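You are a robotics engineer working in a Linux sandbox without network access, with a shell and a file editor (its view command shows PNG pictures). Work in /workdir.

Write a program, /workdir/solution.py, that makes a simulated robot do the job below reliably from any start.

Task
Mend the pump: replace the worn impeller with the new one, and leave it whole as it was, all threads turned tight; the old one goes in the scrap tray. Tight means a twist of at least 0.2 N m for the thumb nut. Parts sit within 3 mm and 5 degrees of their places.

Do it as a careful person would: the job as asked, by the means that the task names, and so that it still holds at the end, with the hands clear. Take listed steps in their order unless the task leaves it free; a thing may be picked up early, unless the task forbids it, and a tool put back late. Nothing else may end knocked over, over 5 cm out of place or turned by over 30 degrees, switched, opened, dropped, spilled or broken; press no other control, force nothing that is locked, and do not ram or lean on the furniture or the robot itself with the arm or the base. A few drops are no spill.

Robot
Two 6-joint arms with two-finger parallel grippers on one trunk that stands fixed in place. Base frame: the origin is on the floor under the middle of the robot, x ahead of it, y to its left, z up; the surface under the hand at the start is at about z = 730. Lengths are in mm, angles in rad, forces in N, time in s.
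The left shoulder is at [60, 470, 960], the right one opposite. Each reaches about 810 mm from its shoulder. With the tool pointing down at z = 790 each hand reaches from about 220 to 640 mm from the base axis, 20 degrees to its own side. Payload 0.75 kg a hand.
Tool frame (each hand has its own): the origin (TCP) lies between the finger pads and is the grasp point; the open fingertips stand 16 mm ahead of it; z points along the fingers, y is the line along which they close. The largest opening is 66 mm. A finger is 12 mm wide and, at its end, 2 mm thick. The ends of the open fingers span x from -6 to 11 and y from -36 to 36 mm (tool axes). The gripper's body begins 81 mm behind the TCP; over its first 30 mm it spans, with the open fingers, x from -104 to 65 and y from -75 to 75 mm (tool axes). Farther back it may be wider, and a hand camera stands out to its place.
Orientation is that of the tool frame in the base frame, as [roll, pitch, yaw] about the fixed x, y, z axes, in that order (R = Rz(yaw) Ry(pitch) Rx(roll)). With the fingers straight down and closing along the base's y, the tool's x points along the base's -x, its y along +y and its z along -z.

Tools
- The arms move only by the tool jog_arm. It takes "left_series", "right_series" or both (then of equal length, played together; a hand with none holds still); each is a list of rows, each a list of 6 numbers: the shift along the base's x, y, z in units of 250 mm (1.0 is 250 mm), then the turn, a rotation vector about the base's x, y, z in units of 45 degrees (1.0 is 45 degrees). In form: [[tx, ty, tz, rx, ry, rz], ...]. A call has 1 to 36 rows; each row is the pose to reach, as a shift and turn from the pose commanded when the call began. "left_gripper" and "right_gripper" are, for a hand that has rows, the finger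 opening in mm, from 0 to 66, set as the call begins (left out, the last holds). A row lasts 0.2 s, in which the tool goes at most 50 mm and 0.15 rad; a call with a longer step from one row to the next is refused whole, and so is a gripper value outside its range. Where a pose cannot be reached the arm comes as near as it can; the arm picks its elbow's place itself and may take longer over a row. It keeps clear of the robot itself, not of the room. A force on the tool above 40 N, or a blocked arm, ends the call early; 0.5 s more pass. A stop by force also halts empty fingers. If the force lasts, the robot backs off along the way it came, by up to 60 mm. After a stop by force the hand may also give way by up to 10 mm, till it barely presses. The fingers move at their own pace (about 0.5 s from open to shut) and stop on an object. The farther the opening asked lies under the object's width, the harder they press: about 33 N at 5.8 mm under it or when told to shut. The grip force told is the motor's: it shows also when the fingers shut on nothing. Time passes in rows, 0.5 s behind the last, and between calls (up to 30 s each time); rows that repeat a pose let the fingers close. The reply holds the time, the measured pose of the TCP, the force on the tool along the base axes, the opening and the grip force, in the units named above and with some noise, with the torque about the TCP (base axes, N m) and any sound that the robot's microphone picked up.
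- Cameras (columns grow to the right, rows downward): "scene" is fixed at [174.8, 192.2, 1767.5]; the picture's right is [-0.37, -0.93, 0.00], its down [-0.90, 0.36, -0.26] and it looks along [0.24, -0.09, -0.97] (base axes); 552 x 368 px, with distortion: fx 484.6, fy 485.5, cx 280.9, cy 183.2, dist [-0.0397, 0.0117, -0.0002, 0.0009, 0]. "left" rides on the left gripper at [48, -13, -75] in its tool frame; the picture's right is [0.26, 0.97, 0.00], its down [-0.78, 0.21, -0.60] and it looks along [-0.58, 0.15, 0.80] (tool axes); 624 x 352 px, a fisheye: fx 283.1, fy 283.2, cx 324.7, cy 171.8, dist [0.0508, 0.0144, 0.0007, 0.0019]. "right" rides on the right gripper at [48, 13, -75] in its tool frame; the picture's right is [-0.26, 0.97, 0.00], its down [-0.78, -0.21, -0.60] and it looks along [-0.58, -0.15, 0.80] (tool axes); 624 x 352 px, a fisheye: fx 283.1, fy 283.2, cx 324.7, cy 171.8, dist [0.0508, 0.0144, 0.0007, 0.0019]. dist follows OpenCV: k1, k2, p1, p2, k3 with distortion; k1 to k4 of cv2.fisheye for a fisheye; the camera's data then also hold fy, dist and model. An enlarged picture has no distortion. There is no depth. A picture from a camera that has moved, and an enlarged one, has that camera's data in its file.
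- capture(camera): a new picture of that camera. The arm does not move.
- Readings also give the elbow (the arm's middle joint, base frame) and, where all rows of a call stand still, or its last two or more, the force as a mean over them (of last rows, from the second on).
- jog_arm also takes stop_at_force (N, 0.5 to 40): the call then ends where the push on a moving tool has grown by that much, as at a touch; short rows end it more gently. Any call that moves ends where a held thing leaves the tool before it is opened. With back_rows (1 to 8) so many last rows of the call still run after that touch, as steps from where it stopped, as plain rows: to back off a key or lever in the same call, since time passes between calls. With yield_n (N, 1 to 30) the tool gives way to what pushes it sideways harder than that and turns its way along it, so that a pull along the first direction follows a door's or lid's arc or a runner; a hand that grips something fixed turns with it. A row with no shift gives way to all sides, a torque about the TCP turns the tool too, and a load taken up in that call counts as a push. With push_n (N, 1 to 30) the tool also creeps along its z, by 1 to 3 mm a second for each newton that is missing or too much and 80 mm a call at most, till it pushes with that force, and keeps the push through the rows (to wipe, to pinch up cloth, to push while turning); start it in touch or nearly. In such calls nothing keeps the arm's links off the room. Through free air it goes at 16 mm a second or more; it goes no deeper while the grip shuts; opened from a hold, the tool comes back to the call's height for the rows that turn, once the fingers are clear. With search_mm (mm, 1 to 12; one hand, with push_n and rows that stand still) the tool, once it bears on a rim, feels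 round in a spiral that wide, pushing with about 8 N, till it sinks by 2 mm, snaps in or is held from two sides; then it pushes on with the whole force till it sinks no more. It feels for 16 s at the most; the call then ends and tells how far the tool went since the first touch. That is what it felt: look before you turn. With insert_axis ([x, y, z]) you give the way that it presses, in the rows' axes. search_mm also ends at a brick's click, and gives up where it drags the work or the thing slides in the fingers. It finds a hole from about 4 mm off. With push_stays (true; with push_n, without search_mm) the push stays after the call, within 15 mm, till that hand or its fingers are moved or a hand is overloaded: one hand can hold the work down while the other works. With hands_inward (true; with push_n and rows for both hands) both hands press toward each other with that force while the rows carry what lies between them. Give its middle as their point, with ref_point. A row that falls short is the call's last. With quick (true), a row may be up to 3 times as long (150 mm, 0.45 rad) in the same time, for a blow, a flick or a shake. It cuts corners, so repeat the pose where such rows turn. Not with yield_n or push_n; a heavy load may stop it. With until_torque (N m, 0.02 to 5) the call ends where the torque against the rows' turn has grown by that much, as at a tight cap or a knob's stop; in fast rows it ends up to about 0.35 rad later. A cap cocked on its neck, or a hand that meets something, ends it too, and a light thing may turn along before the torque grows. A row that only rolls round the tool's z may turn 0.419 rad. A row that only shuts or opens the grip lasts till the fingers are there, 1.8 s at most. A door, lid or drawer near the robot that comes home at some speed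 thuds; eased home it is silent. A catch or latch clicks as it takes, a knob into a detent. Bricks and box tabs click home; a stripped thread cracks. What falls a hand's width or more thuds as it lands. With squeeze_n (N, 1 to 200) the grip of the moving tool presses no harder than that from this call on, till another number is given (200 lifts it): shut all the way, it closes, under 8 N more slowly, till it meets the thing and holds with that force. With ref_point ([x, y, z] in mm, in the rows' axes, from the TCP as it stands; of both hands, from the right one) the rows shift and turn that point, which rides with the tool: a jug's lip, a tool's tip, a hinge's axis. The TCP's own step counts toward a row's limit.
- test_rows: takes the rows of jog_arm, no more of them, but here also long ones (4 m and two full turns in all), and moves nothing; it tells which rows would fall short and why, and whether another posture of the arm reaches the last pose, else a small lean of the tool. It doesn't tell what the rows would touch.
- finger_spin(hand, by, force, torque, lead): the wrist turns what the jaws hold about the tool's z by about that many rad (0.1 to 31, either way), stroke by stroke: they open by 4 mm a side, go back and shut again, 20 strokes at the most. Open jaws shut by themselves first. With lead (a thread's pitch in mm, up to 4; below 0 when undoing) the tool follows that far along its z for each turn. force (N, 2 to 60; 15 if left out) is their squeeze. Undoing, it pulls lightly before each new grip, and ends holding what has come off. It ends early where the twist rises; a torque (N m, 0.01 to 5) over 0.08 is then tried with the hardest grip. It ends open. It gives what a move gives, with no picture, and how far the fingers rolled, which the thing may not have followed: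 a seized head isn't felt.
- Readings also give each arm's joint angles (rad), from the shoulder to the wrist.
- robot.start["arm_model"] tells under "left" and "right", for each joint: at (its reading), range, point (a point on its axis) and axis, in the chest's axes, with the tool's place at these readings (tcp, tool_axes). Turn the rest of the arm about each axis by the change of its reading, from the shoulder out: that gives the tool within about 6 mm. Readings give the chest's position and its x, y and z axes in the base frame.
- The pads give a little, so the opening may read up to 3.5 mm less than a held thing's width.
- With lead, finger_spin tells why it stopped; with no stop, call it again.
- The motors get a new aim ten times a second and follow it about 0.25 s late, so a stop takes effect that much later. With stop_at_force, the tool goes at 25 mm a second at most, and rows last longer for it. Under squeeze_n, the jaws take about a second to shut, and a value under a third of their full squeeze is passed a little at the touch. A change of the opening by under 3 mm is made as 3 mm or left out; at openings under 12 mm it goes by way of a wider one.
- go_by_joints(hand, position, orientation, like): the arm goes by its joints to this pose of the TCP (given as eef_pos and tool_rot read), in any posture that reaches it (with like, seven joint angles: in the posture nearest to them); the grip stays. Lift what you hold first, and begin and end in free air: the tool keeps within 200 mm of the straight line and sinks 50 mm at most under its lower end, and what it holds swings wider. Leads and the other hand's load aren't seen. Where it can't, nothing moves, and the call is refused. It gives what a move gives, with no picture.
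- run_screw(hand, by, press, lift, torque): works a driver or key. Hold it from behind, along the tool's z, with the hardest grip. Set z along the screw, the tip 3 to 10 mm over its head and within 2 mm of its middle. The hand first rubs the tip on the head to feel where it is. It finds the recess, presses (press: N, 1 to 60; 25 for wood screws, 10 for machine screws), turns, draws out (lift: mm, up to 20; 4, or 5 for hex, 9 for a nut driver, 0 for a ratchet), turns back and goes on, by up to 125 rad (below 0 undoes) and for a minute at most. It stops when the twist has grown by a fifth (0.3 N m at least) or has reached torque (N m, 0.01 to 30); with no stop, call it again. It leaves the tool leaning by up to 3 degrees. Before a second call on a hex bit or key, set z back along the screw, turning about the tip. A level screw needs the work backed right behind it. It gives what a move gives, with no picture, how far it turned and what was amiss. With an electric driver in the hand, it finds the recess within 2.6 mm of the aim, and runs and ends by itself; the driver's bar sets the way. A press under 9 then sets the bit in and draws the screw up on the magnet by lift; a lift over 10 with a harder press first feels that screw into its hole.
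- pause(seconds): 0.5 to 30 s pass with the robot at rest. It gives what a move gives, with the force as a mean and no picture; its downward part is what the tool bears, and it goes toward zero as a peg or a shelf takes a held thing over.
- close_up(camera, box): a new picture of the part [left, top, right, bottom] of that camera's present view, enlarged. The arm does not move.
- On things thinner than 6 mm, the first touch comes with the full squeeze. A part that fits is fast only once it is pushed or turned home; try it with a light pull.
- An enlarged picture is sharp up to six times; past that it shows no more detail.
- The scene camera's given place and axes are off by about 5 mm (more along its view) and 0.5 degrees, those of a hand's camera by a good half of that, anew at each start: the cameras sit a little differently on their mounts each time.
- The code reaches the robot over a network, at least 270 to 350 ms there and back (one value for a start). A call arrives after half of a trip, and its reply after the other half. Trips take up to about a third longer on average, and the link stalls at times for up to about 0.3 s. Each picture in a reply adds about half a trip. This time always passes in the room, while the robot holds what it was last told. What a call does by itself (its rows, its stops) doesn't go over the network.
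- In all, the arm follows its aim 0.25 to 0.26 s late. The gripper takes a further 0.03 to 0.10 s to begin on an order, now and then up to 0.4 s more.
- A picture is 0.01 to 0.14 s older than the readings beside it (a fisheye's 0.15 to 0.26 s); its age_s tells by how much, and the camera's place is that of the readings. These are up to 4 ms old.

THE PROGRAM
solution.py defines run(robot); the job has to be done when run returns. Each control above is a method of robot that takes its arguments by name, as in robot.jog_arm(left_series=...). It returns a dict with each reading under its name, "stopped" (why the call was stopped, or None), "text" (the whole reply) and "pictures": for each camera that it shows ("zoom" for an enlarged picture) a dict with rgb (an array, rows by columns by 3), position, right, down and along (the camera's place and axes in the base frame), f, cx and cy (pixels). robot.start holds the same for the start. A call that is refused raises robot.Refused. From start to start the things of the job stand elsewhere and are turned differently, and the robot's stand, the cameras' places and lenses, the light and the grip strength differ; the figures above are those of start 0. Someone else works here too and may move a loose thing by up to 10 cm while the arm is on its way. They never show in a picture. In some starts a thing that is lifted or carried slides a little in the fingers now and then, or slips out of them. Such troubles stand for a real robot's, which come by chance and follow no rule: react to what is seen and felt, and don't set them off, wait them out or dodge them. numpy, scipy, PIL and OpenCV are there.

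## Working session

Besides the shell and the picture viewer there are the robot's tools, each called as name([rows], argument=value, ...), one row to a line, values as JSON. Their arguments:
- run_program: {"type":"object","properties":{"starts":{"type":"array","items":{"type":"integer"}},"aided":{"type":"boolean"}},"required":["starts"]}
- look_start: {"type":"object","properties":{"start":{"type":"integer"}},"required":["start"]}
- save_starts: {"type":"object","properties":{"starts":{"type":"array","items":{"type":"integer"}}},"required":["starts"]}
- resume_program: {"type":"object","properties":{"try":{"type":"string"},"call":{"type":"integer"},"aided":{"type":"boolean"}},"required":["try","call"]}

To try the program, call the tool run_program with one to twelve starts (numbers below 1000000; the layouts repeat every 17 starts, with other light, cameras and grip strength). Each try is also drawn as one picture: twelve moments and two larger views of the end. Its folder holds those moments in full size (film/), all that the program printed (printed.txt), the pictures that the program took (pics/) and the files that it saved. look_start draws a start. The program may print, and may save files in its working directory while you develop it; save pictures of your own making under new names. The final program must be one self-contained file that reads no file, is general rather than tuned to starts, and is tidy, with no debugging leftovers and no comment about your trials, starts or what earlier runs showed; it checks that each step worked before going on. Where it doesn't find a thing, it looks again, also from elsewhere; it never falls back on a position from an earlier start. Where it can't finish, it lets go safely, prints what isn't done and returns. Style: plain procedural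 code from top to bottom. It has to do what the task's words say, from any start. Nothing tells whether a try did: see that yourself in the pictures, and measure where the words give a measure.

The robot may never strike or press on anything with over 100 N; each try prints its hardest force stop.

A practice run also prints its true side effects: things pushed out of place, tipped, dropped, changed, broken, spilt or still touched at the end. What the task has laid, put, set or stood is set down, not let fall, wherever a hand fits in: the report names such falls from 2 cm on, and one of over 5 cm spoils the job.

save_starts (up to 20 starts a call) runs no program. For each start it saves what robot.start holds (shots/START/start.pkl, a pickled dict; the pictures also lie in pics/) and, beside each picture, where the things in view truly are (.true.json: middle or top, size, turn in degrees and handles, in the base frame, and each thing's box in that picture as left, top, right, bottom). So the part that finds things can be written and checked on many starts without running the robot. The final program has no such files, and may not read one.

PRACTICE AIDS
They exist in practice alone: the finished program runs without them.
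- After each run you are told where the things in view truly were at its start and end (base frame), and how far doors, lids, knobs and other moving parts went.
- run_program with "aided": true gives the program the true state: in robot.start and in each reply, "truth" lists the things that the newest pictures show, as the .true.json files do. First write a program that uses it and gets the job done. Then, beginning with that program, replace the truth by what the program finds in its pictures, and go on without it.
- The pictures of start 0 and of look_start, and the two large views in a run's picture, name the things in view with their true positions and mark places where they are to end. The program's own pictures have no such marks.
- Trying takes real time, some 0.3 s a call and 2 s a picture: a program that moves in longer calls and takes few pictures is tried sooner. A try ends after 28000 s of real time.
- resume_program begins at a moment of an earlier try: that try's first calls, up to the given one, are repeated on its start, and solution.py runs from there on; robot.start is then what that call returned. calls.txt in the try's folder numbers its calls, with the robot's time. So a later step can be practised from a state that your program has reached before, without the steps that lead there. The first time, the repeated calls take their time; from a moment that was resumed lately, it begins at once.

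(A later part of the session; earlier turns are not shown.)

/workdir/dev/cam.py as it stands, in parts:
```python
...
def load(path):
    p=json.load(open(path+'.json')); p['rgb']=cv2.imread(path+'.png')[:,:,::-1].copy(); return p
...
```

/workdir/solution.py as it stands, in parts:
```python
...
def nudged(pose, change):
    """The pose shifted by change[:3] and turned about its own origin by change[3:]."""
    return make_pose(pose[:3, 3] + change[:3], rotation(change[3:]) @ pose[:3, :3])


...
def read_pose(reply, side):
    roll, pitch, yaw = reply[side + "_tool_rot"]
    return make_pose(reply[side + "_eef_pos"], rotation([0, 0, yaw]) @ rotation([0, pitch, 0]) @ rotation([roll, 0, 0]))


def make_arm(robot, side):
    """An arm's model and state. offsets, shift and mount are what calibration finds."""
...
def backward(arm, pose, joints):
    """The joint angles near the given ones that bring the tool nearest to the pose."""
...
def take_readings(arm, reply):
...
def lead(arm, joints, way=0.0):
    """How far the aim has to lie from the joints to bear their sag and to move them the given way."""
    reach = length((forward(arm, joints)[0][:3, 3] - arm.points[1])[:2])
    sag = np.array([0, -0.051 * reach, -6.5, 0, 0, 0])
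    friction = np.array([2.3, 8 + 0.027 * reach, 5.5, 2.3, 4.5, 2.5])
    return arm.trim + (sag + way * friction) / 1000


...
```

run_program(starts=[0,2,4,9], aided=true)

```text
start 0: the program ran to its end; ended at 141 s after 71 calls; force stops 0; side effects: none; picture: runs/009_start0/film.png
truly, at the start (base frame, mm): new impeller middle [466.0, 67.0, 753.0], turned -152.0 degrees; pump cover middle [429.0, 230.0, 852.0], turned -90.0 degrees; inlet strainer middle [429.0, 230.0, 863.0], turned -90.0 degrees; thumb nut middle [429.0, 296.0, 858.0], turned -90.0 degrees; thumb nut middle [429.0, 164.0, 858.0], turned -90.0 degrees; scrap tray top [339.0, -40.0, 746.0], turned -90.0 degrees; scrap tray middle [339.0, -40.0, 754.0], turned -90.0 degrees; coolant pump middle [436.0, 230.0, 802.0], turned -90.0 degrees; pump board middle [409.0, 230.0, 742.0], turned -90.0 degrees
truly, at the end (base frame, mm): new impeller middle [466.0, 67.0, 753.0], turned -152.0 degrees; pump cover middle [429.0, 230.0, 852.0], turned -90.0 degrees; inlet strainer middle [429.0, 230.0, 863.0], turned -90.0 degrees; thumb nut middle [429.0, 296.0, 858.0], turned -90.0 degrees; thumb nut middle [429.0, 164.0, 858.0], turned -90.0 degrees; scrap tray top [339.0, -40.0, 746.0], turned -90.0 degrees; scrap tray middle [339.0, -40.0, 754.0], turned -90.0 degrees; coolant pump middle [436.0, 230.0, 802.0], turned -90.0 degrees; pump board middle [409.0, 230.0, 742.0], turned -90.0 degrees; leaflet middle [736.0, 255.0, 863.0], turned -80.0 degrees

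start 2: the program ran to its end; ended at 147 s after 77 calls; force stops 0; side effects: none; picture: runs/009_start2/film.png
truly, at the start (base frame, mm): new impeller middle [617.0, -195.0, 753.0], turned 136.0 degrees; pump cover middle [529.0, 130.0, 852.0], turned -90.0 degrees; inlet strainer middle [529.0, 130.0, 863.0], turned -90.0 degrees; thumb nut middle [529.0, 196.0, 858.0], turned -90.0 degrees; thumb nut middle [529.0, 64.0, 858.0], turned -90.0 degrees; scrap tray top [439.0, -140.0, 746.0], turned -90.0 degrees; scrap tray middle [439.0, -140.0, 754.0], turned -90.0 degrees; coolant pump middle [536.0, 130.0, 802.0], turned -90.0 degrees; pump board middle [509.0, 130.0, 742.0], turned -90.0 degrees
truly, at the end (base frame, mm): new impeller middle [617.0, -195.0, 753.0], turned 136.0 degrees; pump cover middle [529.0, 130.0, 852.0], turned -90.0 degrees; inlet strainer middle [529.0, 130.0, 863.0], turned -90.0 degrees; thumb nut middle [529.0, 196.0, 858.0], turned -90.0 degrees; thumb nut middle [529.0, 64.0, 858.0], turned -90.0 degrees; scrap tray top [439.0, -140.0, 746.0], turned -90.0 degrees; scrap tray middle [439.0, -140.0, 754.0], turned -90.0 degrees; coolant pump middle [536.0, 130.0, 802.0], turned -90.0 degrees; pump board middle [509.0, 130.0, 742.0], turned -90.0 degrees; leaflet middle [838.0, 109.0, 863.0], turned -99.0 degrees

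start 4: the program ran to its end; ended at 125 s after 62 calls; force stops 0; side effects: none; picture: runs/009_start4/film.png
truly, at the start (base frame, mm): new impeller middle [446.0, -21.0, 753.0], turned -179.0 degrees; pump cover middle [429.0, 130.0, 852.0], turned -90.0 degrees; inlet strainer middle [429.0, 130.0, 863.0], turned -90.0 degrees; thumb nut middle [429.0, 196.0, 858.0], turned -90.0 degrees; thumb nut middle [429.0, 64.0, 858.0], turned -90.0 degrees; scrap tray top [339.0, -140.0, 746.0], turned -90.0 degrees; coolant pump middle [436.0, 130.0, 802.0], turned -90.0 degrees; pump board middle [409.0, 130.0, 742.0], turned -90.0 degrees; scrap tray middle [339.0, -140.0, 754.0], turned -90.0 degrees
truly, at the end (base frame, mm): new impeller middle [446.0, -21.0, 753.0], turned -179.0 degrees; pump cover middle [429.0, 130.0, 852.0], turned -90.0 degrees; inlet strainer middle [429.0, 130.0, 863.0], turned -90.0 degrees; thumb nut middle [429.0, 196.0, 858.0], turned -90.0 degrees; thumb nut middle [429.0, 64.0, 858.0], turned -90.0 degrees; scrap tray top [339.0, -140.0, 746.0], turned -90.0 degrees; coolant pump middle [436.0, 130.0, 802.0], turned -90.0 degrees; pump board middle [409.0, 130.0, 742.0], turned -90.0 degrees; scrap tray middle [339.0, -140.0, 754.0], turned -90.0 degrees

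start 9: the program ran to its end; ended at 154 s after 83 calls; force stops 0; side effects: none; picture: runs/009_start9/film.png
truly, at the start (base frame, mm): new impeller middle [478.0, -239.0, 753.0], turned -119.0 degrees; pump cover middle [379.0, 80.0, 852.0], turned -90.0 degrees; inlet strainer middle [379.0, 80.0, 863.0], turned -90.0 degrees; thumb nut middle [379.0, 146.0, 858.0], turned -90.0 degrees; thumb nut middle [379.0, 14.0, 858.0], turned -90.0 degrees; scrap tray top [457.0, -76.0, 746.0], turned -179.0 degrees; coolant pump middle [386.0, 80.0, 802.0], turned -90.0 degrees; pump board middle [359.0, 80.0, 742.0], turned -90.0 degrees; scrap tray middle [457.0, -76.0, 754.0], turned -179.0 degrees; leaflet middle [670.0, 64.0, 863.0], turned -99.0 degrees
truly, at the end (base frame, mm): new impeller middle [478.0, -239.0, 753.0], turned -119.0 degrees; pump cover middle [379.0, 80.0, 852.0], turned -90.0 degrees; inlet strainer middle [379.0, 80.0, 863.0], turned -90.0 degrees; thumb nut middle [379.0, 146.0, 858.0], turned -90.0 degrees; thumb nut middle [379.0, 14.0, 858.0], turned -90.0 degrees; scrap tray top [457.0, -76.0, 746.0], turned -179.0 degrees; coolant pump middle [386.0, 80.0, 802.0], turned -90.0 degrees; scrap tray middle [457.0, -76.0, 754.0], turned -179.0 degrees; pump board middle [359.0, 80.0, 742.0], turned -90.0 degrees; leaflet middle [670.0, 64.0, 863.0], turned -99.0 degrees
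```

```bash
cd /workdir; cut -c1-200 runs/009_start2/dev.txt | sed 's/  */ /g' | cut -c1-170; for s in 0 4 9; do echo; grep -E 'fit|calib' runs/009_start$s/dev.txt | sed 's/  */ /g' | cut -c1-140 | head -22; grep settle runs/009_start$s/dev.txt | awk '{printf "%s ",$4}'; done
```

```text
[1 0s] fit 1 share 0.84 n 608 (526.0 140.1 745.9 | h -0.1 tilt -0.1 -0.2) moved [ 4.95 6.2 3.87 0.25 -0.08 -0.07]
[1 0s] pump True [{'name': 'pump cover', 'centre': [529.0, 130.0, 852.0], 'size': [156.0, 112.0, 24.0], 'yaw': -90.0, 'tilt': 0, 'foot_top_z': [840.0, 864.0]}]
[4 8s] move left (452.6 192.1 992.0 | h -35.3 tilt 4.7 -3.3) miss [ 0.47 0.03 1.2 -0.06 -0.24 -0.07] F [-0.6 0.5 -1.1] w 65.9 0.0 trim [-0. -1.38 -0.5 -1.04 -0.92 -0.76]
[5 8s] fit 2 pump share 0.23 n 136 (521.9 118.0 744.0 | h -1.1 tilt 2.5 2.7) moved [ -4.12 -22.11 2.02 -2.74 2.51 -1.04]
[5 8s] fit 3 share 0.84 n 497 (520.6 114.3 752.9 | h 5.8 tilt 1.8 5.5) moved [-2.83 -6. 6.66 -2.56 1.93 2.98]
[6 14s] move left (493.4 163.2 942.0 | h 44.9 tilt 0.0 0.0) miss [ 0.1 -0.47 -1.07 -0.04 0.11 0.16] F [ 3.7 -2.8 0.8] w 65.9 0.0 trim [-0.01 0.77 -1.8 0.09 -0.94 1.15]
[7 14s] fit 4 pump share 0.86 n 319 (529.2 135.9 741.7 | h 0.0 tilt -0.3 0.2) moved [ 3.18 -4.26 -0.27 -0.23 -0.26 0.09]
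[9 23s] move left (493.4 163.2 942.0 | h -115.5 tilt 0.0 0.0) miss [-1.63 -0.43 0.74 -0.24 0.03 -0.34] F [-1. 0.2 -0.4] w 65.9 0.1 trim [ 0.72 -4.26 5.2 2.73 -4.52 -2.37]
[10 23s] fit 5 pump share 0.85 n 347 (525.8 139.1 741.5 | h -0.1 tilt 0.5 0.0) moved [-0.24 -1.07 -0.47 -0.01 0.46 -0.02]
[11 28s] move left (411.8 221.0 932.0 | h -35.3 tilt 18.2 -12.9) miss [ 0.63 0.52 -2.63 0.48 0.42 0.13] F [ 3.1 -1.3 1.4] w 65.9 0.1 trim [ 0.36 2.13 1.42 -0.24 0.52 0.37
[12 28s] fit 6 pump share 0.81 n 576 (523.6 140.6 741.1 | h -0.0 tilt -0.1 0.2) moved [-2.38 0.49 -0.9 -0.18 -0.08 0.03]
[12 28s] fit 7 share 0.69 n 50 (1.1 -1.8 -1.6 | h -0.2 tilt -0.0 -0.2) moved [ 1.06 -1.85 -1.57 0.16 -0.01 -0.18]
[12 28s] calib [ 0.98 0.62 -1.26 -4.94 2.2 -4.22] [-2.17 2.32 -6.62] [-1.82 1.59 1.62 -0.24 -0.22 0.3 ]
[12 28s] CHECKPOINT cal call 12
[13 33s] move left (526.1 206.1 912.0 | h -36.1 tilt 0.0 0.0) miss [ 1.2 -0.76 2.33 -0.22 -0.47 0.02] F [-2.8 1.6 -1.6] w 34.0 0.1 trim [ 0.66 0.05 -0.31 -0.8 -2.01 1.01]
[18 40s] settle 5 miss [-0.19 0.25 0.04 -0.1 -0.06 -0.04]
[19 40s] fit 8 pump share 0.66 n 127 (526.7 141.1 740.3 | h -0.1 tilt 0.0 -0.0) moved [ 0.63 0.96 -1.7 0.04 0.05 0.02]
[19 40s] fit 9 pump share 0.64 n 123 (526.1 141.1 741.7 | h -0.1 tilt -0.0 -0.0) moved [ 0.12 0.97 -0.33 0.01 -0. 0.01]
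[19 40s] fit 10 thumb nut share 0.69 n 58 (526.8 207.3 849.3 | h 4.7 tilt 0.0 0.0) moved [ 0.65 1.13 -0.71 -0. 0. 4.75]
[20 44s] move left (525.9 74.1 912.0 | h 7.1 tilt 7.8 -6.6) miss [-0.26 -0.95 4.19 -0.17 -0.38 0.03] F [ 7. -5.7 1. ] w 34.0 0.1 trim [ 1.96 -4.13 2.96 0.04 -1.16 0.66]
[24 50s] settle 4 miss [ 0.02 0.35 -0.61 0.07 -0.02 -0.2 ]
[25 50s] fit 11 pump share 0.72 n 155 (526.8 141.0 741.9 | h -0.4 tilt -0.1 0.3) moved [ 0.82 0.87 -0.09 -0.27 -0.13 -0.31]
[25 50s] fit 12 pump share 0.75 n 160 (526.6 141.6 741.8 | h -0.2 tilt -0.0 0.0) moved [ 0.54 1.43 -0.24 -0.01 -0.01 -0.12]
[25 50s] fit 13 thumb nut share 0.74 n 53 (526.4 75.6 849.7 | h -0.1 tilt 0.0 -0.0) moved [ 0.43 1.44 -0.25 0. 0. 0. ]
[26 55s] move left (526.1 206.1 912.0 | h -71.9 tilt 0.0 0.0) miss [ 0.49 -0.34 -1.39 -0.1 0.1 0.23] F [-0.9 0.6 -1.4] w 34.0 0.1 trim [ 0.89 -1.31 -1.57 0.04 0.41 1.07]
[31 62s] settle 5 miss [-0.57 -0.1 -0.11 0.2 0.3 -0.07]
[32 62s] fit 14 pump share 0.74 n 296 (525.8 140.6 742.0 | h -0.3 tilt 0.3 0.2) moved [-0.23 0.5 -0.05 -0.16 0.3 -0.19]
[32 62s] fit 15 pump share 0.74 n 301 (526.3 140.8 741.9 | h 0.0 tilt 0.1 0.0) moved [ 0.3 0.63 -0.15 -0.05 0.08 0.07]
[32 62s] fit 16 thumb nut share 0.59 n 45 (527.4 207.0 849.2 | h 5.4 tilt 0.0 -0.0) moved [ 1.3 0.89 -0.83 0. 0. 5.45]
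[33 68s] move left (525.9 74.1 912.0 | h 6.9 tilt 7.8 -6.6) miss [-0.37 0.04 -3.12 0.09 0.17 -0.1 ] F [ 1.9 -1.2 0.5] w 34.0 0.1 trim [ 0.6 -1.44 9.96 1.29 -6.41 -1.15]
[38 75s] settle 5 miss [ 0.7 -0.12 3.47 -0.11 -0.27 -0.11]
[39 75s] fit 17 pump share 0.68 n 141 (525.7 140.9 741.0 | h -0.0 tilt 0.3 0.4) moved [-0.31 0.75 -1.02 -0.45 0.31 0.03]
[39 75s] fit 18 pump share 0.69 n 141 (526.3 141.5 741.8 | h -0.2 tilt 0.0 0.0) moved [ 0.26 1.35 -0.18 -0.01 0.01 -0.08]
[39 75s] fit 19 thumb nut share 0.68 n 50 (526.3 75.8 849.6 | h -0.1 tilt 0.0 0.0) moved [ 0.32 1.65 -0.41 -0. 0. 0. ]
[40 80s] move left (468.4 395.2 932.0 | h -0.0 tilt 0.0 0.0) miss [ 1.24 -0.1 0.97 -0.08 -0.08 0.13] F [ 1. -0.1 -1.5] w 34.0 0.0 trim [-0.09 -0.18 1.35 -1.66 0.22 -1.15]
[41 82s] move left (468.4 395.2 802.0 | h -0.0 tilt 0.0 0.0) miss [-0.95 -0.6 0.06 -0.01 0.12 0.09] F [ 1. -0.3 -0.1] w 34.0 0.1 trim [ 0.98 -0.98 2.61 -1.1 1.23 0.68]
[42 83s] settle 1 miss [-0.11 0.06 0.19 0.13 -0.14 -0.04]
[43 85s] move left (468.4 395.2 777.0 | h -0.0 tilt 0.0 0.0) miss [-0.5 0.03 -0.72 -0.1 0.13 0.14] F [ 1.4 -0.4 0. ] w 34.0 0.0 trim [ 0.96 -0.04 3.13 -0.75 0.96 1.77]
[44 87s] settle 1 miss [ 0.2 -0.03 0.08 -0.09 0.13 0.04]
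[45 90s] move left (468.4 395.2 932.0 | h -0.0 tilt 0.0 0.0) miss [ 1.17 -0.38 2.11 0.05 -0.12 -0.14] F [-0.2 0.2 -0.6] w 34.0 0.0 trim [ 1.14 0.23 -2.82 -0.28 5.36 1.04]
[46 92s] move left (571.6 393.3 932.0 | h -0.0 tilt 0.0 0.0) miss [ 0.68 0.56 0.19 -0.21 -0.15 -0.14] F [ 4.9 -0.2 0.4] w 34.0 0.1 trim [-0.61 0.06 -2.97 1.95 3.5 -2.64]
[47 95s] move left (571.6 393.3 802.0 | h -0.0 tilt 0.0 0.0) miss [ 0.09 0.07 -1.44 0.15 -0.21 0.11] F [-0.8 0.9 0.1] w 34.0 0.0 trim [ 0.13 0.35 0.19 -0.49 -2.18 0.5 ]
[51 101s] settle 4 miss [-0.36 0.05 -0.26 0.02 0.14 0.04]
[52 103s] move left (571.6 393.3 777.0 | h -0.0 tilt 0.0 0.0) miss [ 0.91 0.53 0.38 0.12 -0.28 0.08] F [-3.7 0.4 -1.1] w 34.0 0.2 trim [ 0.07 -0.34 1.99 0.58 -1.68 1.66]
[54 105s] settle 2 miss [-0.03 0.11 0.66 -0.03 0.12 -0.01]
[55 108s] move left (571.6 393.3 932.0 | h -0.0 tilt 0.0 0.0) miss [ 0.65 -0.11 1.81 0.21 -0.27 0. ] F [1.2 0.4 0.2] w 34.0 0.0 trim [ 1. -1.37 -1.57 -1.44 0.08 1.92]
[56 110s] move left (515.9 343.7 932.0 | h -0.0 tilt 0.0 0.0) miss [-0.39 0.87 -1.02 0.03 0.23 0.02] F [ 0.7 -1.1 -0.2] w 34.0 0.1 trim [-0.25 -0.3 -0.88 -1. 1.18 0.77]
[57 113s] move left (515.9 343.7 802.0 | h -0.0 tilt 0.0 0.0) miss [-1.22 -1.25 -0.63 -0. 0.01 0.23] F [-0.8 0.7 -1.2] w 34.0 0.1 trim [ 1.97 -1.1 2.37 -0.92 -1.14 5.77]
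[61 118s] settle 4 miss [ 0.17 0.34 0.38 0.02 -0.16 -0.34]
[62 120s] move left (515.9 343.7 777.0 | h -0.0 tilt 0.0 0.0) miss [-1.13 0.27 -0.95 0.02 0.23 -0.04] F [ 3.8 -0.5 -0.1] w 34.0 0.0 trim [-0.45 -0.5 1.97 0.97 2.27 -0.02]
[64 123s] settle 2 miss [-0.24 0.06 -0.36 -0.02 0.11 -0.04]
[65 126s] move left (515.9 343.7 932.0 | h -0.0 tilt 0.0 0.0) miss [ 0.92 -0.78 0.14 -0.1 -0.25 -0.01] F [-1.4 0.8 -1.2] w 34.0 0.0 trim [-0.45 -0.18 2.27 1.02 -2.12 0.06
[66 128s] move left (556.7 410.1 932.0 | h -0.0 tilt 0.0 0.0) miss [ 0.63 -0.01 0.44 0.13 -0.1 -0.27] F [ 0.3 -0.1 0.4] w 34.0 0.2 trim [ 0.14 0.56 -0.03 -0.72 -1.55 -2.3
[67 130s] move left (556.7 410.1 802.0 | h -0.0 tilt 0.0 0.0) miss [-1.36 0.19 -0.54 -0.03 0.08 0.36] F [-0.2 -0.6 -0.6] w 34.0 0.1 trim [-0.06 -1.26 4.86 -0.18 -3.72 1.5
[72 137s] settle 5 miss [-0.22 -0.55 0.1 -0.25 -0.09 0.06]
[73 140s] move left (556.7 410.1 777.0 | h -0.0 tilt 0.0 0.0) miss [-0.54 0.54 -1.1 0. -0.1 0.17] F [ 0.8 0.1 -0.7] w 34.0 0.0 trim [-0.72 -1.82 4.14 2.57 -4.84 0.04]
[76 144s] settle 3 miss [ 0.35 -0.07 0.62 0.01 0.07 0.1 ]
[77 146s] move left (556.7 410.1 932.0 | h -0.0 tilt 0.0 0.0) miss [ 0.81 -0.92 0.08 -0.05 -0.1 -0.39] F [ 2.8 -0.6 -0.7] w 34.0 0.1 trim [-0.12 -0.39 1.73 2.01 -2.18 -1.

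[1 0s] fit 1 share 0.84 n 548 (435.4 232.0 730.1 | h -0.1 tilt -0.2 -0.3) moved [ 5.37 0.57 -11.89 0.33 -0.17 -0.06]
[5 6s] fit 2 pump share 0.80 n 501 (431.8 228.3 741.1 | h 2.0 tilt -0.1 0.6) moved [-3.6 -3.73 -0.9 -0.63 -0.11 2.04]
[7 12s] fit 3 pump share 0.85 n 319 (434.8 231.5 741.2 | h 0.0 tilt -0.1 0.2) moved [-0.55 -0.5 -0.76 -0.18 -0.14 0.09]
[10 21s] fit 4 pump share 0.80 n 358 (434.5 231.7 742.0 | h -0.1 tilt 0.2 -0.1) moved [-0.88 -0.25 0.01 0.07 0.23 -0.08]
[12 26s] fit 5 pump share 0.83 n 585 (435.8 231.3 741.8 | h 0.1 tilt -0.2 -0.1) moved [ 0.47 -0.69 -0.16 0.1 -0.19 0.18]
[12 26s] fit 6 share 1.00 n 72 (-0.5 0.2 1.6 | h 0.1 tilt -0.0 -0.1) moved [-0.52 0.24 1.61 0.08 -0.05 0.06]
[12 26s] calib [ 0.1 -0.14 0.26 -0.18 0.41 -2. ] [8.79 2.39 0.76] [ 0.3 -0.44 -1.62 -0.1 -0.11 -0.02]
[15 32s] fit 7 pump share 0.63 n 113 (432.9 232.5 737.5 | h -0.2 tilt 2.0 -0.4) moved [-2.49 0.48 -4.51 0.35 1.95 -0.15]
[15 32s] fit 8 pump share 0.65 n 126 (435.6 232.3 741.3 | h 0.1 tilt 0.0 -0.0) moved [ 0.22 0.31 -0.69 0.02 0.01 0.16]
[15 32s] fit 9 thumb nut share 0.65 n 54 (436.0 298.2 849.2 | h 5.5 tilt 0.0 0.0) moved [ 0.54 0.23 -0.78 -0. 0. 5.52]
[18 38s] fit 10 pump share 0.73 n 188 (435.2 231.4 742.2 | h -0.1 tilt 0.1 0.4) moved [-0.17 -0.64 0.21 -0.37 0.12 -0.05]
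[18 38s] fit 11 pump share 0.71 n 182 (435.5 231.8 742.4 | h -0.2 tilt -0.0 0.1) moved [ 0.11 -0.2 0.37 -0.08 -0.01 -0.12]
[18 38s] fit 12 thumb nut share 0.78 n 64 (435.6 166.3 849.7 | h -0.1 tilt -0.0 0.0) moved [ 0.34 0.26 -0.3 -0. -0. 0. ]
[23 48s] fit 13 pump share 0.78 n 290 (435.4 232.3 742.5 | h 0.1 tilt -0.1 0.1) moved [-0.01 0.26 0.47 -0.11 -0.07 0.14]
[23 48s] fit 14 pump share 0.75 n 283 (435.3 232.3 742.2 | h 0.0 tilt 0.0 0.0) moved [-0.06 0.25 0.2 -0. 0. 0.07]
[23 48s] fit 15 thumb nut share 0.42 n 27 (435.6 298.0 849.9 | h -0.0 tilt 0.0 0.0) moved [ 0.19 0.01 -0.08 -0. 0. 0.01]
[30 62s] fit 16 pump share 0.72 n 181 (435.7 231.1 742.4 | h -0.2 tilt -0.0 0.4) moved [ 0.3 -0.85 0.43 -0.37 -0.01 -0.12]
[30 62s] fit 17 pump share 0.73 n 186 (435.7 231.7 742.6 | h -0.2 tilt -0.0 0.1) moved [ 0.31 -0.34 0.61 -0.08 -0.01 -0.16]
[30 62s] fit 18 thumb nut share 0.80 n 66 (435.8 166.0 849.8 | h -0.1 tilt 0.0 -0.0) moved [ 0.54 0.02 -0.17 0. 0. -0. ]
1 1 3 5 1 1 5 0 3 5 5 5 
[1 0s] fit 1 share 0.84 n 598 (435.0 124.6 732.5 | h 0.3 tilt -0.4 0.3) moved [ 5.02 6.7 -9.54 -0.27 -0.38 0.35]
[5 7s] fit 2 pump share 0.77 n 520 (436.3 121.1 744.0 | h -1.5 tilt -2.1 0.5) moved [ 1.28 -3.43 2.02 -0.45 -2.07 -1.87]
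[7 12s] fit 3 pump share 0.84 n 336 (435.4 126.3 740.8 | h 0.4 tilt -0.1 0.3) moved [ 0.37 1.7 -1.21 -0.32 -0.12 0.08]
[10 21s] fit 4 pump share 0.85 n 351 (435.5 124.5 742.0 | h 0.3 tilt 0.2 0.1) moved [ 0.5 -0.01 -0.01 -0.09 0.21 -0.04]
[12 26s] fit 5 pump share 0.85 n 576 (434.5 126.9 741.7 | h 0.5 tilt -0.0 0.2) moved [-0.52 2.34 -0.31 -0.2 -0.04 0.15]
[12 26s] fit 6 share 1.00 n 72 (-1.0 0.4 -0.4 | h -0.1 tilt -0.0 -0.1) moved [-1.03 0.43 -0.36 0.07 -0.02 -0.09]
[12 26s] calib [-0.25 0.16 -0.76 0.77 2.57 1.51] [10.46 -5.09 -0.62] [ 0.95 -0.26 0.38 -0.06 -0.06 0.01]
[16 33s] fit 7 pump share 0.70 n 134 (428.8 124.8 739.1 | h -0.1 tilt 3.5 -0.6) moved [-6.26 0.2 -2.88 0.55 3.5 -0.44]
[16 33s] fit 8 pump share 0.66 n 129 (435.5 124.6 742.1 | h 0.6 tilt 0.0 -0.1) moved [0.45 0.07 0.1 0.08 0.01 0.29]
[16 33s] fit 9 thumb nut share 0.44 n 31 (435.5 189.5 849.5 | h 0.3 tilt 0.0 -0.0) moved [ 0.83 -1.08 -0.45 0. 0. -0.01]
[19 39s] fit 10 pump share 0.72 n 196 (433.8 123.8 741.6 | h 0.3 tilt 0.1 0.3) moved [-1.19 -0.71 -0.38 -0.3 0.08 -0.08]
[19 39s] fit 11 pump share 0.68 n 186 (433.9 124.0 742.3 | h 0.1 tilt -0.0 0.0) moved [-1.08 -0.58 0.25 -0.05 -0.01 -0.21]
[19 39s] fit 12 thumb nut share 0.69 n 54 (434.6 58.5 849.1 | h 0.5 tilt -0.0 0.0) moved [-0.86 -0.08 -0.92 -0. -0. 0.16]
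[25 51s] fit 13 pump share 0.72 n 278 (435.3 124.7 742.4 | h 0.5 tilt -0.1 -0.1) moved [ 0.25 0.16 0.41 0.12 -0.14 0.15]
[25 51s] fit 14 pump share 0.72 n 279 (435.1 124.6 742.4 | h 0.4 tilt -0.1 -0.1) moved [ 0.04 0.02 0.43 0.05 -0.05 0.06]
[25 51s] fit 15 thumb nut share 0.51 n 38 (435.6 189.4 849.5 | h 1.2 tilt 0.0 -0.0) moved [ 0.98 -1.16 -0.52 0. 0. 0.9 ]
[30 61s] fit 16 pump share 0.72 n 198 (433.0 123.8 741.7 | h 0.3 tilt 0.4 0.2) moved [-2.05 -0.74 -0.27 -0.23 0.41 -0. ]
[30 61s] fit 17 pump share 0.72 n 198 (433.9 124.0 742.1 | h 0.1 tilt -0.0 0.1) moved [-1.13 -0.6 0.14 -0.06 -0. -0.26]
[30 61s] fit 18 thumb nut share 0.68 n 53 (434.3 58.3 849.6 | h 0.3 tilt -0.0 0.0) moved [-1.09 -0.27 -0.41 -0. -0. 0. ]
2 1 4 3 0 1 1 0 4 0 5 5 
[1 0s] fit 1 share 0.79 n 561 (382.7 83.2 746.0 | h 0.1 tilt -0.2 -0.0) moved [ 6.26 -2.47 3.97 0.01 -0.16 0.12]
[1 0s] fit 2 share 0.79 n 562 (382.6 83.3 746.1 | h 0.1 tilt -0.2 -0.0) moved [ 6.22 -2.37 4.08 0.02 -0.16 -7.34]
[1 0s] fit 3 share 0.79 n 564 (382.6 83.3 746.1 | h 0.1 tilt -0.2 -0.0) moved [ 6.21 -2.39 4.08 -0. -0.15 7.55]
[5 7s] fit 4 pump share 0.77 n 523 (382.7 90.0 740.3 | h 0.1 tilt -0.7 -2.0) moved [ 0.03 6.71 -1.75 1.96 -0.67 0.03]
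[7 12s] fit 5 pump share 0.80 n 348 (385.1 81.8 742.2 | h 0.1 tilt 0.3 0.1) moved [ 2.42 -1.58 0.18 -0.14 0.29 -0.02]
[10 21s] fit 6 pump share 0.83 n 351 (381.8 82.7 741.8 | h 0.0 tilt -0.1 0.0) moved [-0.81 -0.63 -0.16 -0.04 -0.08 -0.07]
[12 27s] fit 7 pump share 0.82 n 513 (382.8 84.0 742.2 | h 0.2 tilt -0.3 0.2) moved [ 0.21 0.65 0.2 -0.19 -0.26 0.08]
[12 27s] fit 8 share 1.00 n 72 (-0.2 -2.2 -2.1 | h 0.1 tilt -0.0 0.1) moved [-0.18 -2.16 -2.08 -0.07 -0.03 0.12]
[12 27s] calib [-0.51 0.05 -0.14 1.64 -0.83 -0.98] [-0.25 4.21 1.58] [ 0.04 2.31 2.06 0.14 -0.09 -0.17]
[17 35s] fit 9 pump share 0.72 n 136 (378.1 83.7 738.2 | h -0.2 tilt 2.8 -0.5) moved [-4.54 0.4 -3.81 0.52 2.8 -0.32]
[17 35s] fit 10 pump share 0.69 n 133 (382.9 83.5 742.2 | h 0.3 tilt 0.0 -0.1) moved [0.21 0.18 0.15 0.07 0.01 0.16]
[17 35s] fit 11 thumb nut share 0.69 n 54 (383.5 149.0 849.0 | h 6.5 tilt 0.0 -0.0) moved [ 1.01 -0.29 -0.97 0. 0. 6.42]
[24 46s] fit 12 pump share 0.67 n 178 (382.3 82.4 741.9 | h -0.1 tilt 0.1 0.3) moved [-0.36 -0.92 -0.13 -0.25 0.1 -0.21]
[24 46s] fit 13 pump share 0.68 n 179 (382.5 82.6 742.3 | h -0.2 tilt -0.0 0.1) moved [-0.16 -0.77 0.29 -0.06 -0.01 -0.26]
[24 46s] fit 14 thumb nut share 0.67 n 53 (382.8 17.0 849.2 | h -0.3 tilt 0.0 -0.0) moved [ 0.02 -0.34 -0.83 0. 0. -0.35]
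[28 55s] fit 15 pump share 0.73 n 309 (382.5 83.3 742.4 | h 0.1 tilt -0.0 -0.0) moved [-0.19 -0. 0.37 0.03 -0.03 0.03]
[28 55s] fit 16 pump share 0.74 n 312 (382.4 83.3 742.4 | h 0.1 tilt -0.0 -0.0) moved [-0.24 -0.03 0.38 0.01 -0.01 -0.01]
[28 55s] fit 17 thumb nut share 0.43 n 30 (383.3 148.2 849.6 | h -0.0 tilt 0.0 -0.0) moved [ 0.72 -1.1 -0.41 0. 0. -0.13]
[33 65s] fit 18 pump share 0.74 n 196 (382.7 82.3 742.1 | h 0.0 tilt 0.0 0.2) moved [ 0.06 -1. 0.1 -0.24 0.02 -0.06]
[33 65s] fit 19 pump share 0.71 n 187 (382.7 82.5 742.3 | h 0.0 tilt -0.0 0.1) moved [ 0.06 -0.8 0.35 -0.07 -0.01 -0.09]
[33 65s] fit 20 thumb nut share 0.76 n 62 (383.1 16.9 849.4 | h 0.1 tilt 0.0 0.0) moved [ 0.38 -0.42 -0.59 -0. 0. -0.02]
3 5 2 3 3 5 5 3 5 5 3 5 
```

```bash
cd /workdir; cat > dev2/t2.py <<'EOF'
import sys,pickle; sys.path.insert(0,'/workdir')
from solution import *
run=sys.argv[1]; s=int(run.split('start')[1])
L=pickle.load(open(f'/workdir/runs/{run}/log.pkl','rb'))
st=pickle.load(open(f'/workdir/shots/{s%17}/start.pkl','rb'))
arm=make_arm(Record(start=st),'left')
for l in L:
    if l['name']=='go_by_joints' and l['kw']['hand']=='left':
        cmd=read_pose({'left_eef_pos':l['kw']['position'],'left_tool_rot':l['kw']['orientation']},'left'); take_readings(arm,l['r'])
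    if l['name']=='jog_arm' and 'left_series' in l['kw']:
        rows=np.array(l['kw']['left_series'])*([250]*3+[np.pi/4]*3); q0=arm.joints; take_readings(arm,l['r']); q1=arm.joints
        A=[backward(arm,nudged(cmd,r),q1) for r in rows[-2:]]; cmd=nudged(cmd,rows[-1])
        sag=lead(arm,q1); fr=lead(arm,q1,1)-sag; way=np.round((A[0]-A[1])/fr)
        ld=(A[0]-q1-sag-way*fr)*1e3
        if int(sys.argv[2])<=l['n']<=int(sys.argv[3]):
            print(l['n'],len(rows),'moved',' '.join('%7.1f'%x for x in (q1-q0)*1e3),'| lead-model',' '.join('%5.1f%s'%(x,'+' if w>0 else '-') if w else '   .  ' for x,w in zip(ld,way)))
EOF
cd /tmp; python3 /workdir/dev2/t2.py 009_start9 4 83
```

```text
4 13 moved    -4.6   -27.6   164.6    -3.8  -254.3  -875.9 | lead-model   0.5-   4.3-   2.7+   1.9-   1.1-  -2.9-
6 19 moved    23.2   282.5  -232.5   -30.4    84.5  1424.5 | lead-model  -1.4+   1.1+  -2.6-   1.9-  -2.0+  -2.0+
8 30 moved    -9.1     7.0   -16.3     5.1     3.9 -2772.8 | lead-model    .      .      .      .      .    -9.6+
9 3 moved    -0.2    -0.4     1.7    -1.2    -4.2   -34.9 | lead-model  -0.4-  -3.8+   3.7-   0.5+  -1.8+  -1.5-
11 19 moved     7.0  -529.3   811.9    -7.7  -694.4  1412.7 | lead-model  -2.6+   6.0-   0.9+   1.7-   2.0-  -5.9+
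13 11 moved   -98.1   520.7  -690.2     8.4   584.8   140.7 | lead-model  -2.2-   5.4+  -2.6-   0.7+  -3.0+  -1.8+
14 3 moved    -0.9     1.1    -4.7     0.1    -7.7    -4.7 | lead-model    .      .     2.4-   0.1-  -1.8-   4.9+
15 3 moved    -0.0    -0.2     0.3    -1.8     1.4     8.5 | lead-model  -1.4+    .     2.4+   1.5-  -1.1+  -1.7+
16 3 moved     0.2    -0.4     0.7     0.8     3.7     0.8 | lead-model  -1.3+    .     2.9+   1.1+  -4.7+  -3.0-
18 14 moved   166.5   405.9  -712.9     2.4   307.6   907.4 | lead-model  -1.0+   5.3+   5.3-    .    -7.6+   0.9+
19 3 moved     0.6    -0.4    -1.8    -1.8     1.4     0.6 | lead-model  -1.3+    .    10.0+   1.2- -12.8-   2.3+
20 3 moved    -0.3     0.3    -0.6     0.6    -2.6     6.7 | lead-model    .      .    13.4+    .   -12.8-  -3.3+
21 3 moved    -0.6    -0.3     8.9     0.8   -10.5    -7.4 | lead-model    .      .     6.0+  -0.1-  -3.7-   2.2-
22 3 moved    -0.1    -0.4     1.5    -0.0    -1.0    -0.1 | lead-model  -0.3+    .     3.9-  -0.8-  -1.3+   3.8+
23 3 moved     0.0    -0.8     1.8    -0.0    -1.0     0.1 | lead-model   0.1+    .     1.4-  -1.4-   1.0+   5.3+
25 20 moved  -165.3  -402.5   713.8    -4.4  -304.9 -1526.5 | lead-model  -0.4-   4.7-  -7.1+   1.2-   5.5-  -3.5-
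26 3 moved     0.4     1.0    -5.2     1.9     9.3    -7.4 | lead-model    .      .    -9.5-   0.7+   3.7+  -1.1-
27 3 moved    -0.3     0.3    -9.0     0.9     4.6    -2.7 | lead-model  -0.5-    .    -4.1-    .     1.6+    .  
29 20 moved   165.3   410.4  -715.0    -1.0   308.2  1534.6 | lead-model   0.3+  -2.3+   4.1-   1.9-  -5.6+   0.8+
30 3 moved     1.6     1.8    -8.7     1.0     5.2     1.4 | lead-model  -0.7+    .     5.7-   1.8+  -4.6+   0.9+
31 3 moved    -1.6    -2.6     8.9     3.1    -3.4     3.4 | lead-model   0.4-    .    -4.6+    .     1.1+  -2.2+
32 3 moved     0.9     2.3    -6.3    -2.3     3.9    -3.1 | lead-model  -0.2+    .     4.7-   1.1-  -5.1+  -0.5-
34 18 moved  -479.6  -929.1  1359.8    -1.5  -444.1  -590.8 | lead-model  -2.4-   2.3-   4.4+   2.0-  -0.7-  -4.1-
35 9 moved    -1.5   308.8   171.9     1.3  -473.4    -0.2 | lead-model  -2.5-  -0.4+  -1.0+   1.3+   4.6-  -6.7-
36 3 moved     0.3     1.2    -8.2     3.0    10.4   -12.3 | lead-model  -3.4-    .     1.8-  -2.1-   0.9+   3.1-
37 3 moved    -3.2    -1.4     1.3    -6.5     1.1     7.9 | lead-model  -0.9-    .      .     2.9-   1.2+  -3.3+
38 3 moved     2.8     0.7    -1.2     2.2    -1.3    -0.9 | lead-model  -2.6+    .      .     2.0+  -0.0-  -1.9+
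39 6 moved     0.4    73.1     7.5    -3.3   -80.5     8.5 | lead-model  -3.4-   3.6+   5.4+   5.8+ -10.5-  -9.7+
40 3 moved    -0.9     0.2     3.2     1.5   -14.3    -8.0 | lead-model  -3.2-    .     8.9+   6.8+  -8.0-  -6.1-
41 3 moved    -2.7    -1.4     5.8     9.7   -11.6    -4.9 | lead-model    .      .     5.0+  -1.4+   2.7-  -1.0+
42 3 moved     2.8     1.1    -0.6    -8.2     6.4    10.7 | lead-model  -3.6+    .     6.9+   5.0-  -4.2+ -10.0+
43 3 moved     0.8    -0.3    -0.0     0.0     0.4     0.7 | lead-model    .      .      .     5.3+  -2.5+ -12.2-
44 3 moved    -6.3     0.6     2.0    10.0    -1.1   -17.8 | lead-model   1.9-    .     4.7+  -4.3+  -0.9+   3.6-
45 10 moved     6.1  -373.5  -178.4    -8.3   565.1     5.0 | lead-model  -2.3+  -4.0-   3.5-   1.9-  -0.8+   0.8+
46 8 moved  -119.0   282.2  -365.7    -1.4    78.4  -109.5 | lead-model   0.5-  -1.2+   0.3-   2.6-  -0.2+   0.1-
47 8 moved     7.4   232.2   144.0    -1.0  -382.4     8.3 | lead-model  -5.2+   0.3+   3.2+   3.9+   0.2-  -7.3+
48 3 moved    -7.9    -0.3     5.1     4.4    -7.4   -10.8 | lead-model  -0.6-    .     1.7+   0.5+   4.7-  -1.1-
49 3 moved     0.3    -0.1     0.3    -2.6     0.6     2.1 | lead-model   0.5+    .      .     1.7-   5.2+  -1.5+
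50 3 moved     3.1     0.3     0.4    -1.0     2.9     3.7 | lead-model  -1.3+    .     1.3-    .     3.7+  -4.3+
51 3 moved    -0.5     0.1    -1.1     1.0     2.9    -1.3 | lead-model  -1.0-    .     1.5-   1.5+   1.5+  -3.9-
52 3 moved     0.1     0.3    -1.0     0.0     0.7     0.0 | lead-model    .      .      .      .     0.0-  -4.3-
53 6 moved     1.2    56.5     4.2     2.0   -59.6    -3.0 | lead-model    .     4.2+   3.1+    .    -5.1-  -1.6-
54 3 moved    -1.8     0.4     7.0    -2.3   -16.6     1.2 | lead-model  -0.4-    .     3.6+   1.8-  -1.9-  -1.3+
55 3 moved     0.6    -0.7     2.5    -1.7     0.9     2.8 | lead-model  -0.7+    .     1.1+    .    -1.7+  -3.5+
56 3 moved    -0.5    -0.4     0.3     3.6    -1.9    -5.1 | lead-model    .      .     0.9-  -0.2+  -0.9-   0.8-
57 9 moved     4.2  -288.1  -157.2    -3.5   458.0     6.7 | lead-model  -4.4+   3.3-  -6.8-   2.3-   1.5+  -4.0+
58 7 moved   176.3   -81.7   102.8     3.6   -29.0   178.9 | lead-model  -1.6+  -0.8-   3.6+  -0.0+   0.1-  -3.4+
59 9 moved    -1.2   247.9   154.3     1.6  -400.0   -13.0 | lead-model   0.8+   0.7+   6.8+  -2.8-  -4.8-   9.1-
60 3 moved     1.0    -0.8     4.5    -8.4     0.2    18.1 | lead-model   1.7+    .     6.6+   3.4-  -8.8-  -2.4+
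61 3 moved     2.6    -0.2     8.1     4.8   -17.3   -10.6 | lead-model   0.1+    .     0.3+   0.1+   4.8-   6.8-
62 3 moved    -0.8     0.3    -1.4    -4.5     5.6    12.3 | lead-model   0.6-    .     0.2-    .     0.4+  -3.9+
63 3 moved     0.3    -0.1    -0.9     0.0     0.9     0.3 | lead-model    .      .    -1.2-   4.6+   1.9+  -5.8-
64 3 moved     3.7     0.2    -3.8     0.2     3.7     3.5 | lead-model    .      .     1.1-   6.3+  -0.2+ -11.4-
65 6 moved    -1.0    62.2     8.2    10.7   -70.0   -12.8 | lead-model  -2.4-   3.5+  -0.6+  -2.1+  -0.2-  -0.8-
66 3 moved    -3.1    -0.2     0.4     0.1    -3.8    -2.1 | lead-model  -1.4-    .     2.2+  -6.5-  -2.4-   2.3+
67 3 moved    -0.4     0.6    -1.0    -8.4     1.3     4.1 | lead-model    .      .     4.7+  -0.1-  -5.3-  -0.1+
68 3 moved     0.3    -0.8     1.6    -0.6    -5.1     4.9 | lead-model  -1.2+    .     4.2+   1.4+  -1.1-    .  
69 3 moved     0.2     1.1     4.5     1.2     3.4    -0.8 | lead-model    .      .     1.6+   1.5+  -5.0+  -4.2-
70 3 moved    -0.8    -0.8    -2.8    -1.3    -5.3     0.3 | lead-model    .      .     2.1-   3.4+   0.7-  -6.4-
71 9 moved     4.5  -306.6  -165.7     5.7   487.4    -7.5 | lead-model  -4.9+  -4.3-   4.3-  -1.1+  -3.1+  -0.7-
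72 8 moved  -219.4    20.5   -29.2    -2.7     2.6  -213.4 | lead-model   2.2-  -2.4+  -2.0-  -0.8-   2.7+   5.1-
73 8 moved     7.0   247.6   133.7    -6.2  -385.9    13.2 | lead-model  -0.7+  -3.8+  11.2+   5.0-  -4.8-  -3.4+
74 3 moved    -2.1    -1.0     8.9    13.7    -4.1   -13.8 | lead-model   0.8-    .     7.0+  -5.1+  -1.3-   6.1-
75 3 moved     0.4    -0.1     0.7    -3.1    -0.8     4.6 | lead-model   0.8+    .     8.1+  -3.5-  -2.1-   2.8+
76 3 moved    -0.7     0.5     2.0     0.4    -1.6    -1.0 | lead-model   1.8+    .     6.8+  -6.1-    .     5.1+
77 6 moved     0.6    55.3    11.4    -9.5   -69.1     9.0 | lead-model   1.9+   3.1+   3.4+   1.4-  -2.9-  -2.0+
78 3 moved     2.7     0.6     0.9     0.7    -5.9    -2.7 | lead-model  -0.2+   2.2+   6.9+   3.4+  -7.2-  -2.9-
79 3 moved    -0.6     2.5     2.4     0.8    -3.1    -4.2 | lead-model  -0.6-   0.7+   5.0+   4.4+  -5.3-  -0.1-
80 3 moved    -5.2     0.0     0.9     3.9    -2.8     1.8 | lead-model   4.0-    .     2.4-   1.8+  -0.9+  -1.2+
81 3 moved     4.1    -0.4    -5.0     0.8     9.4    -2.7 | lead-model   1.8+    .     5.9-   0.4-  -8.2+    .  
82 3 moved     0.5     0.1    -0.3    -1.0    -1.8     0.3 | lead-model    .      .     7.5+   0.5-  -9.0-   0.9+
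83 9 moved    -5.5  -305.7  -155.3    -0.3   466.1     1.7 | lead-model   6.7-   1.5-   0.2-   0.1-  -1.9+   0.4+
```

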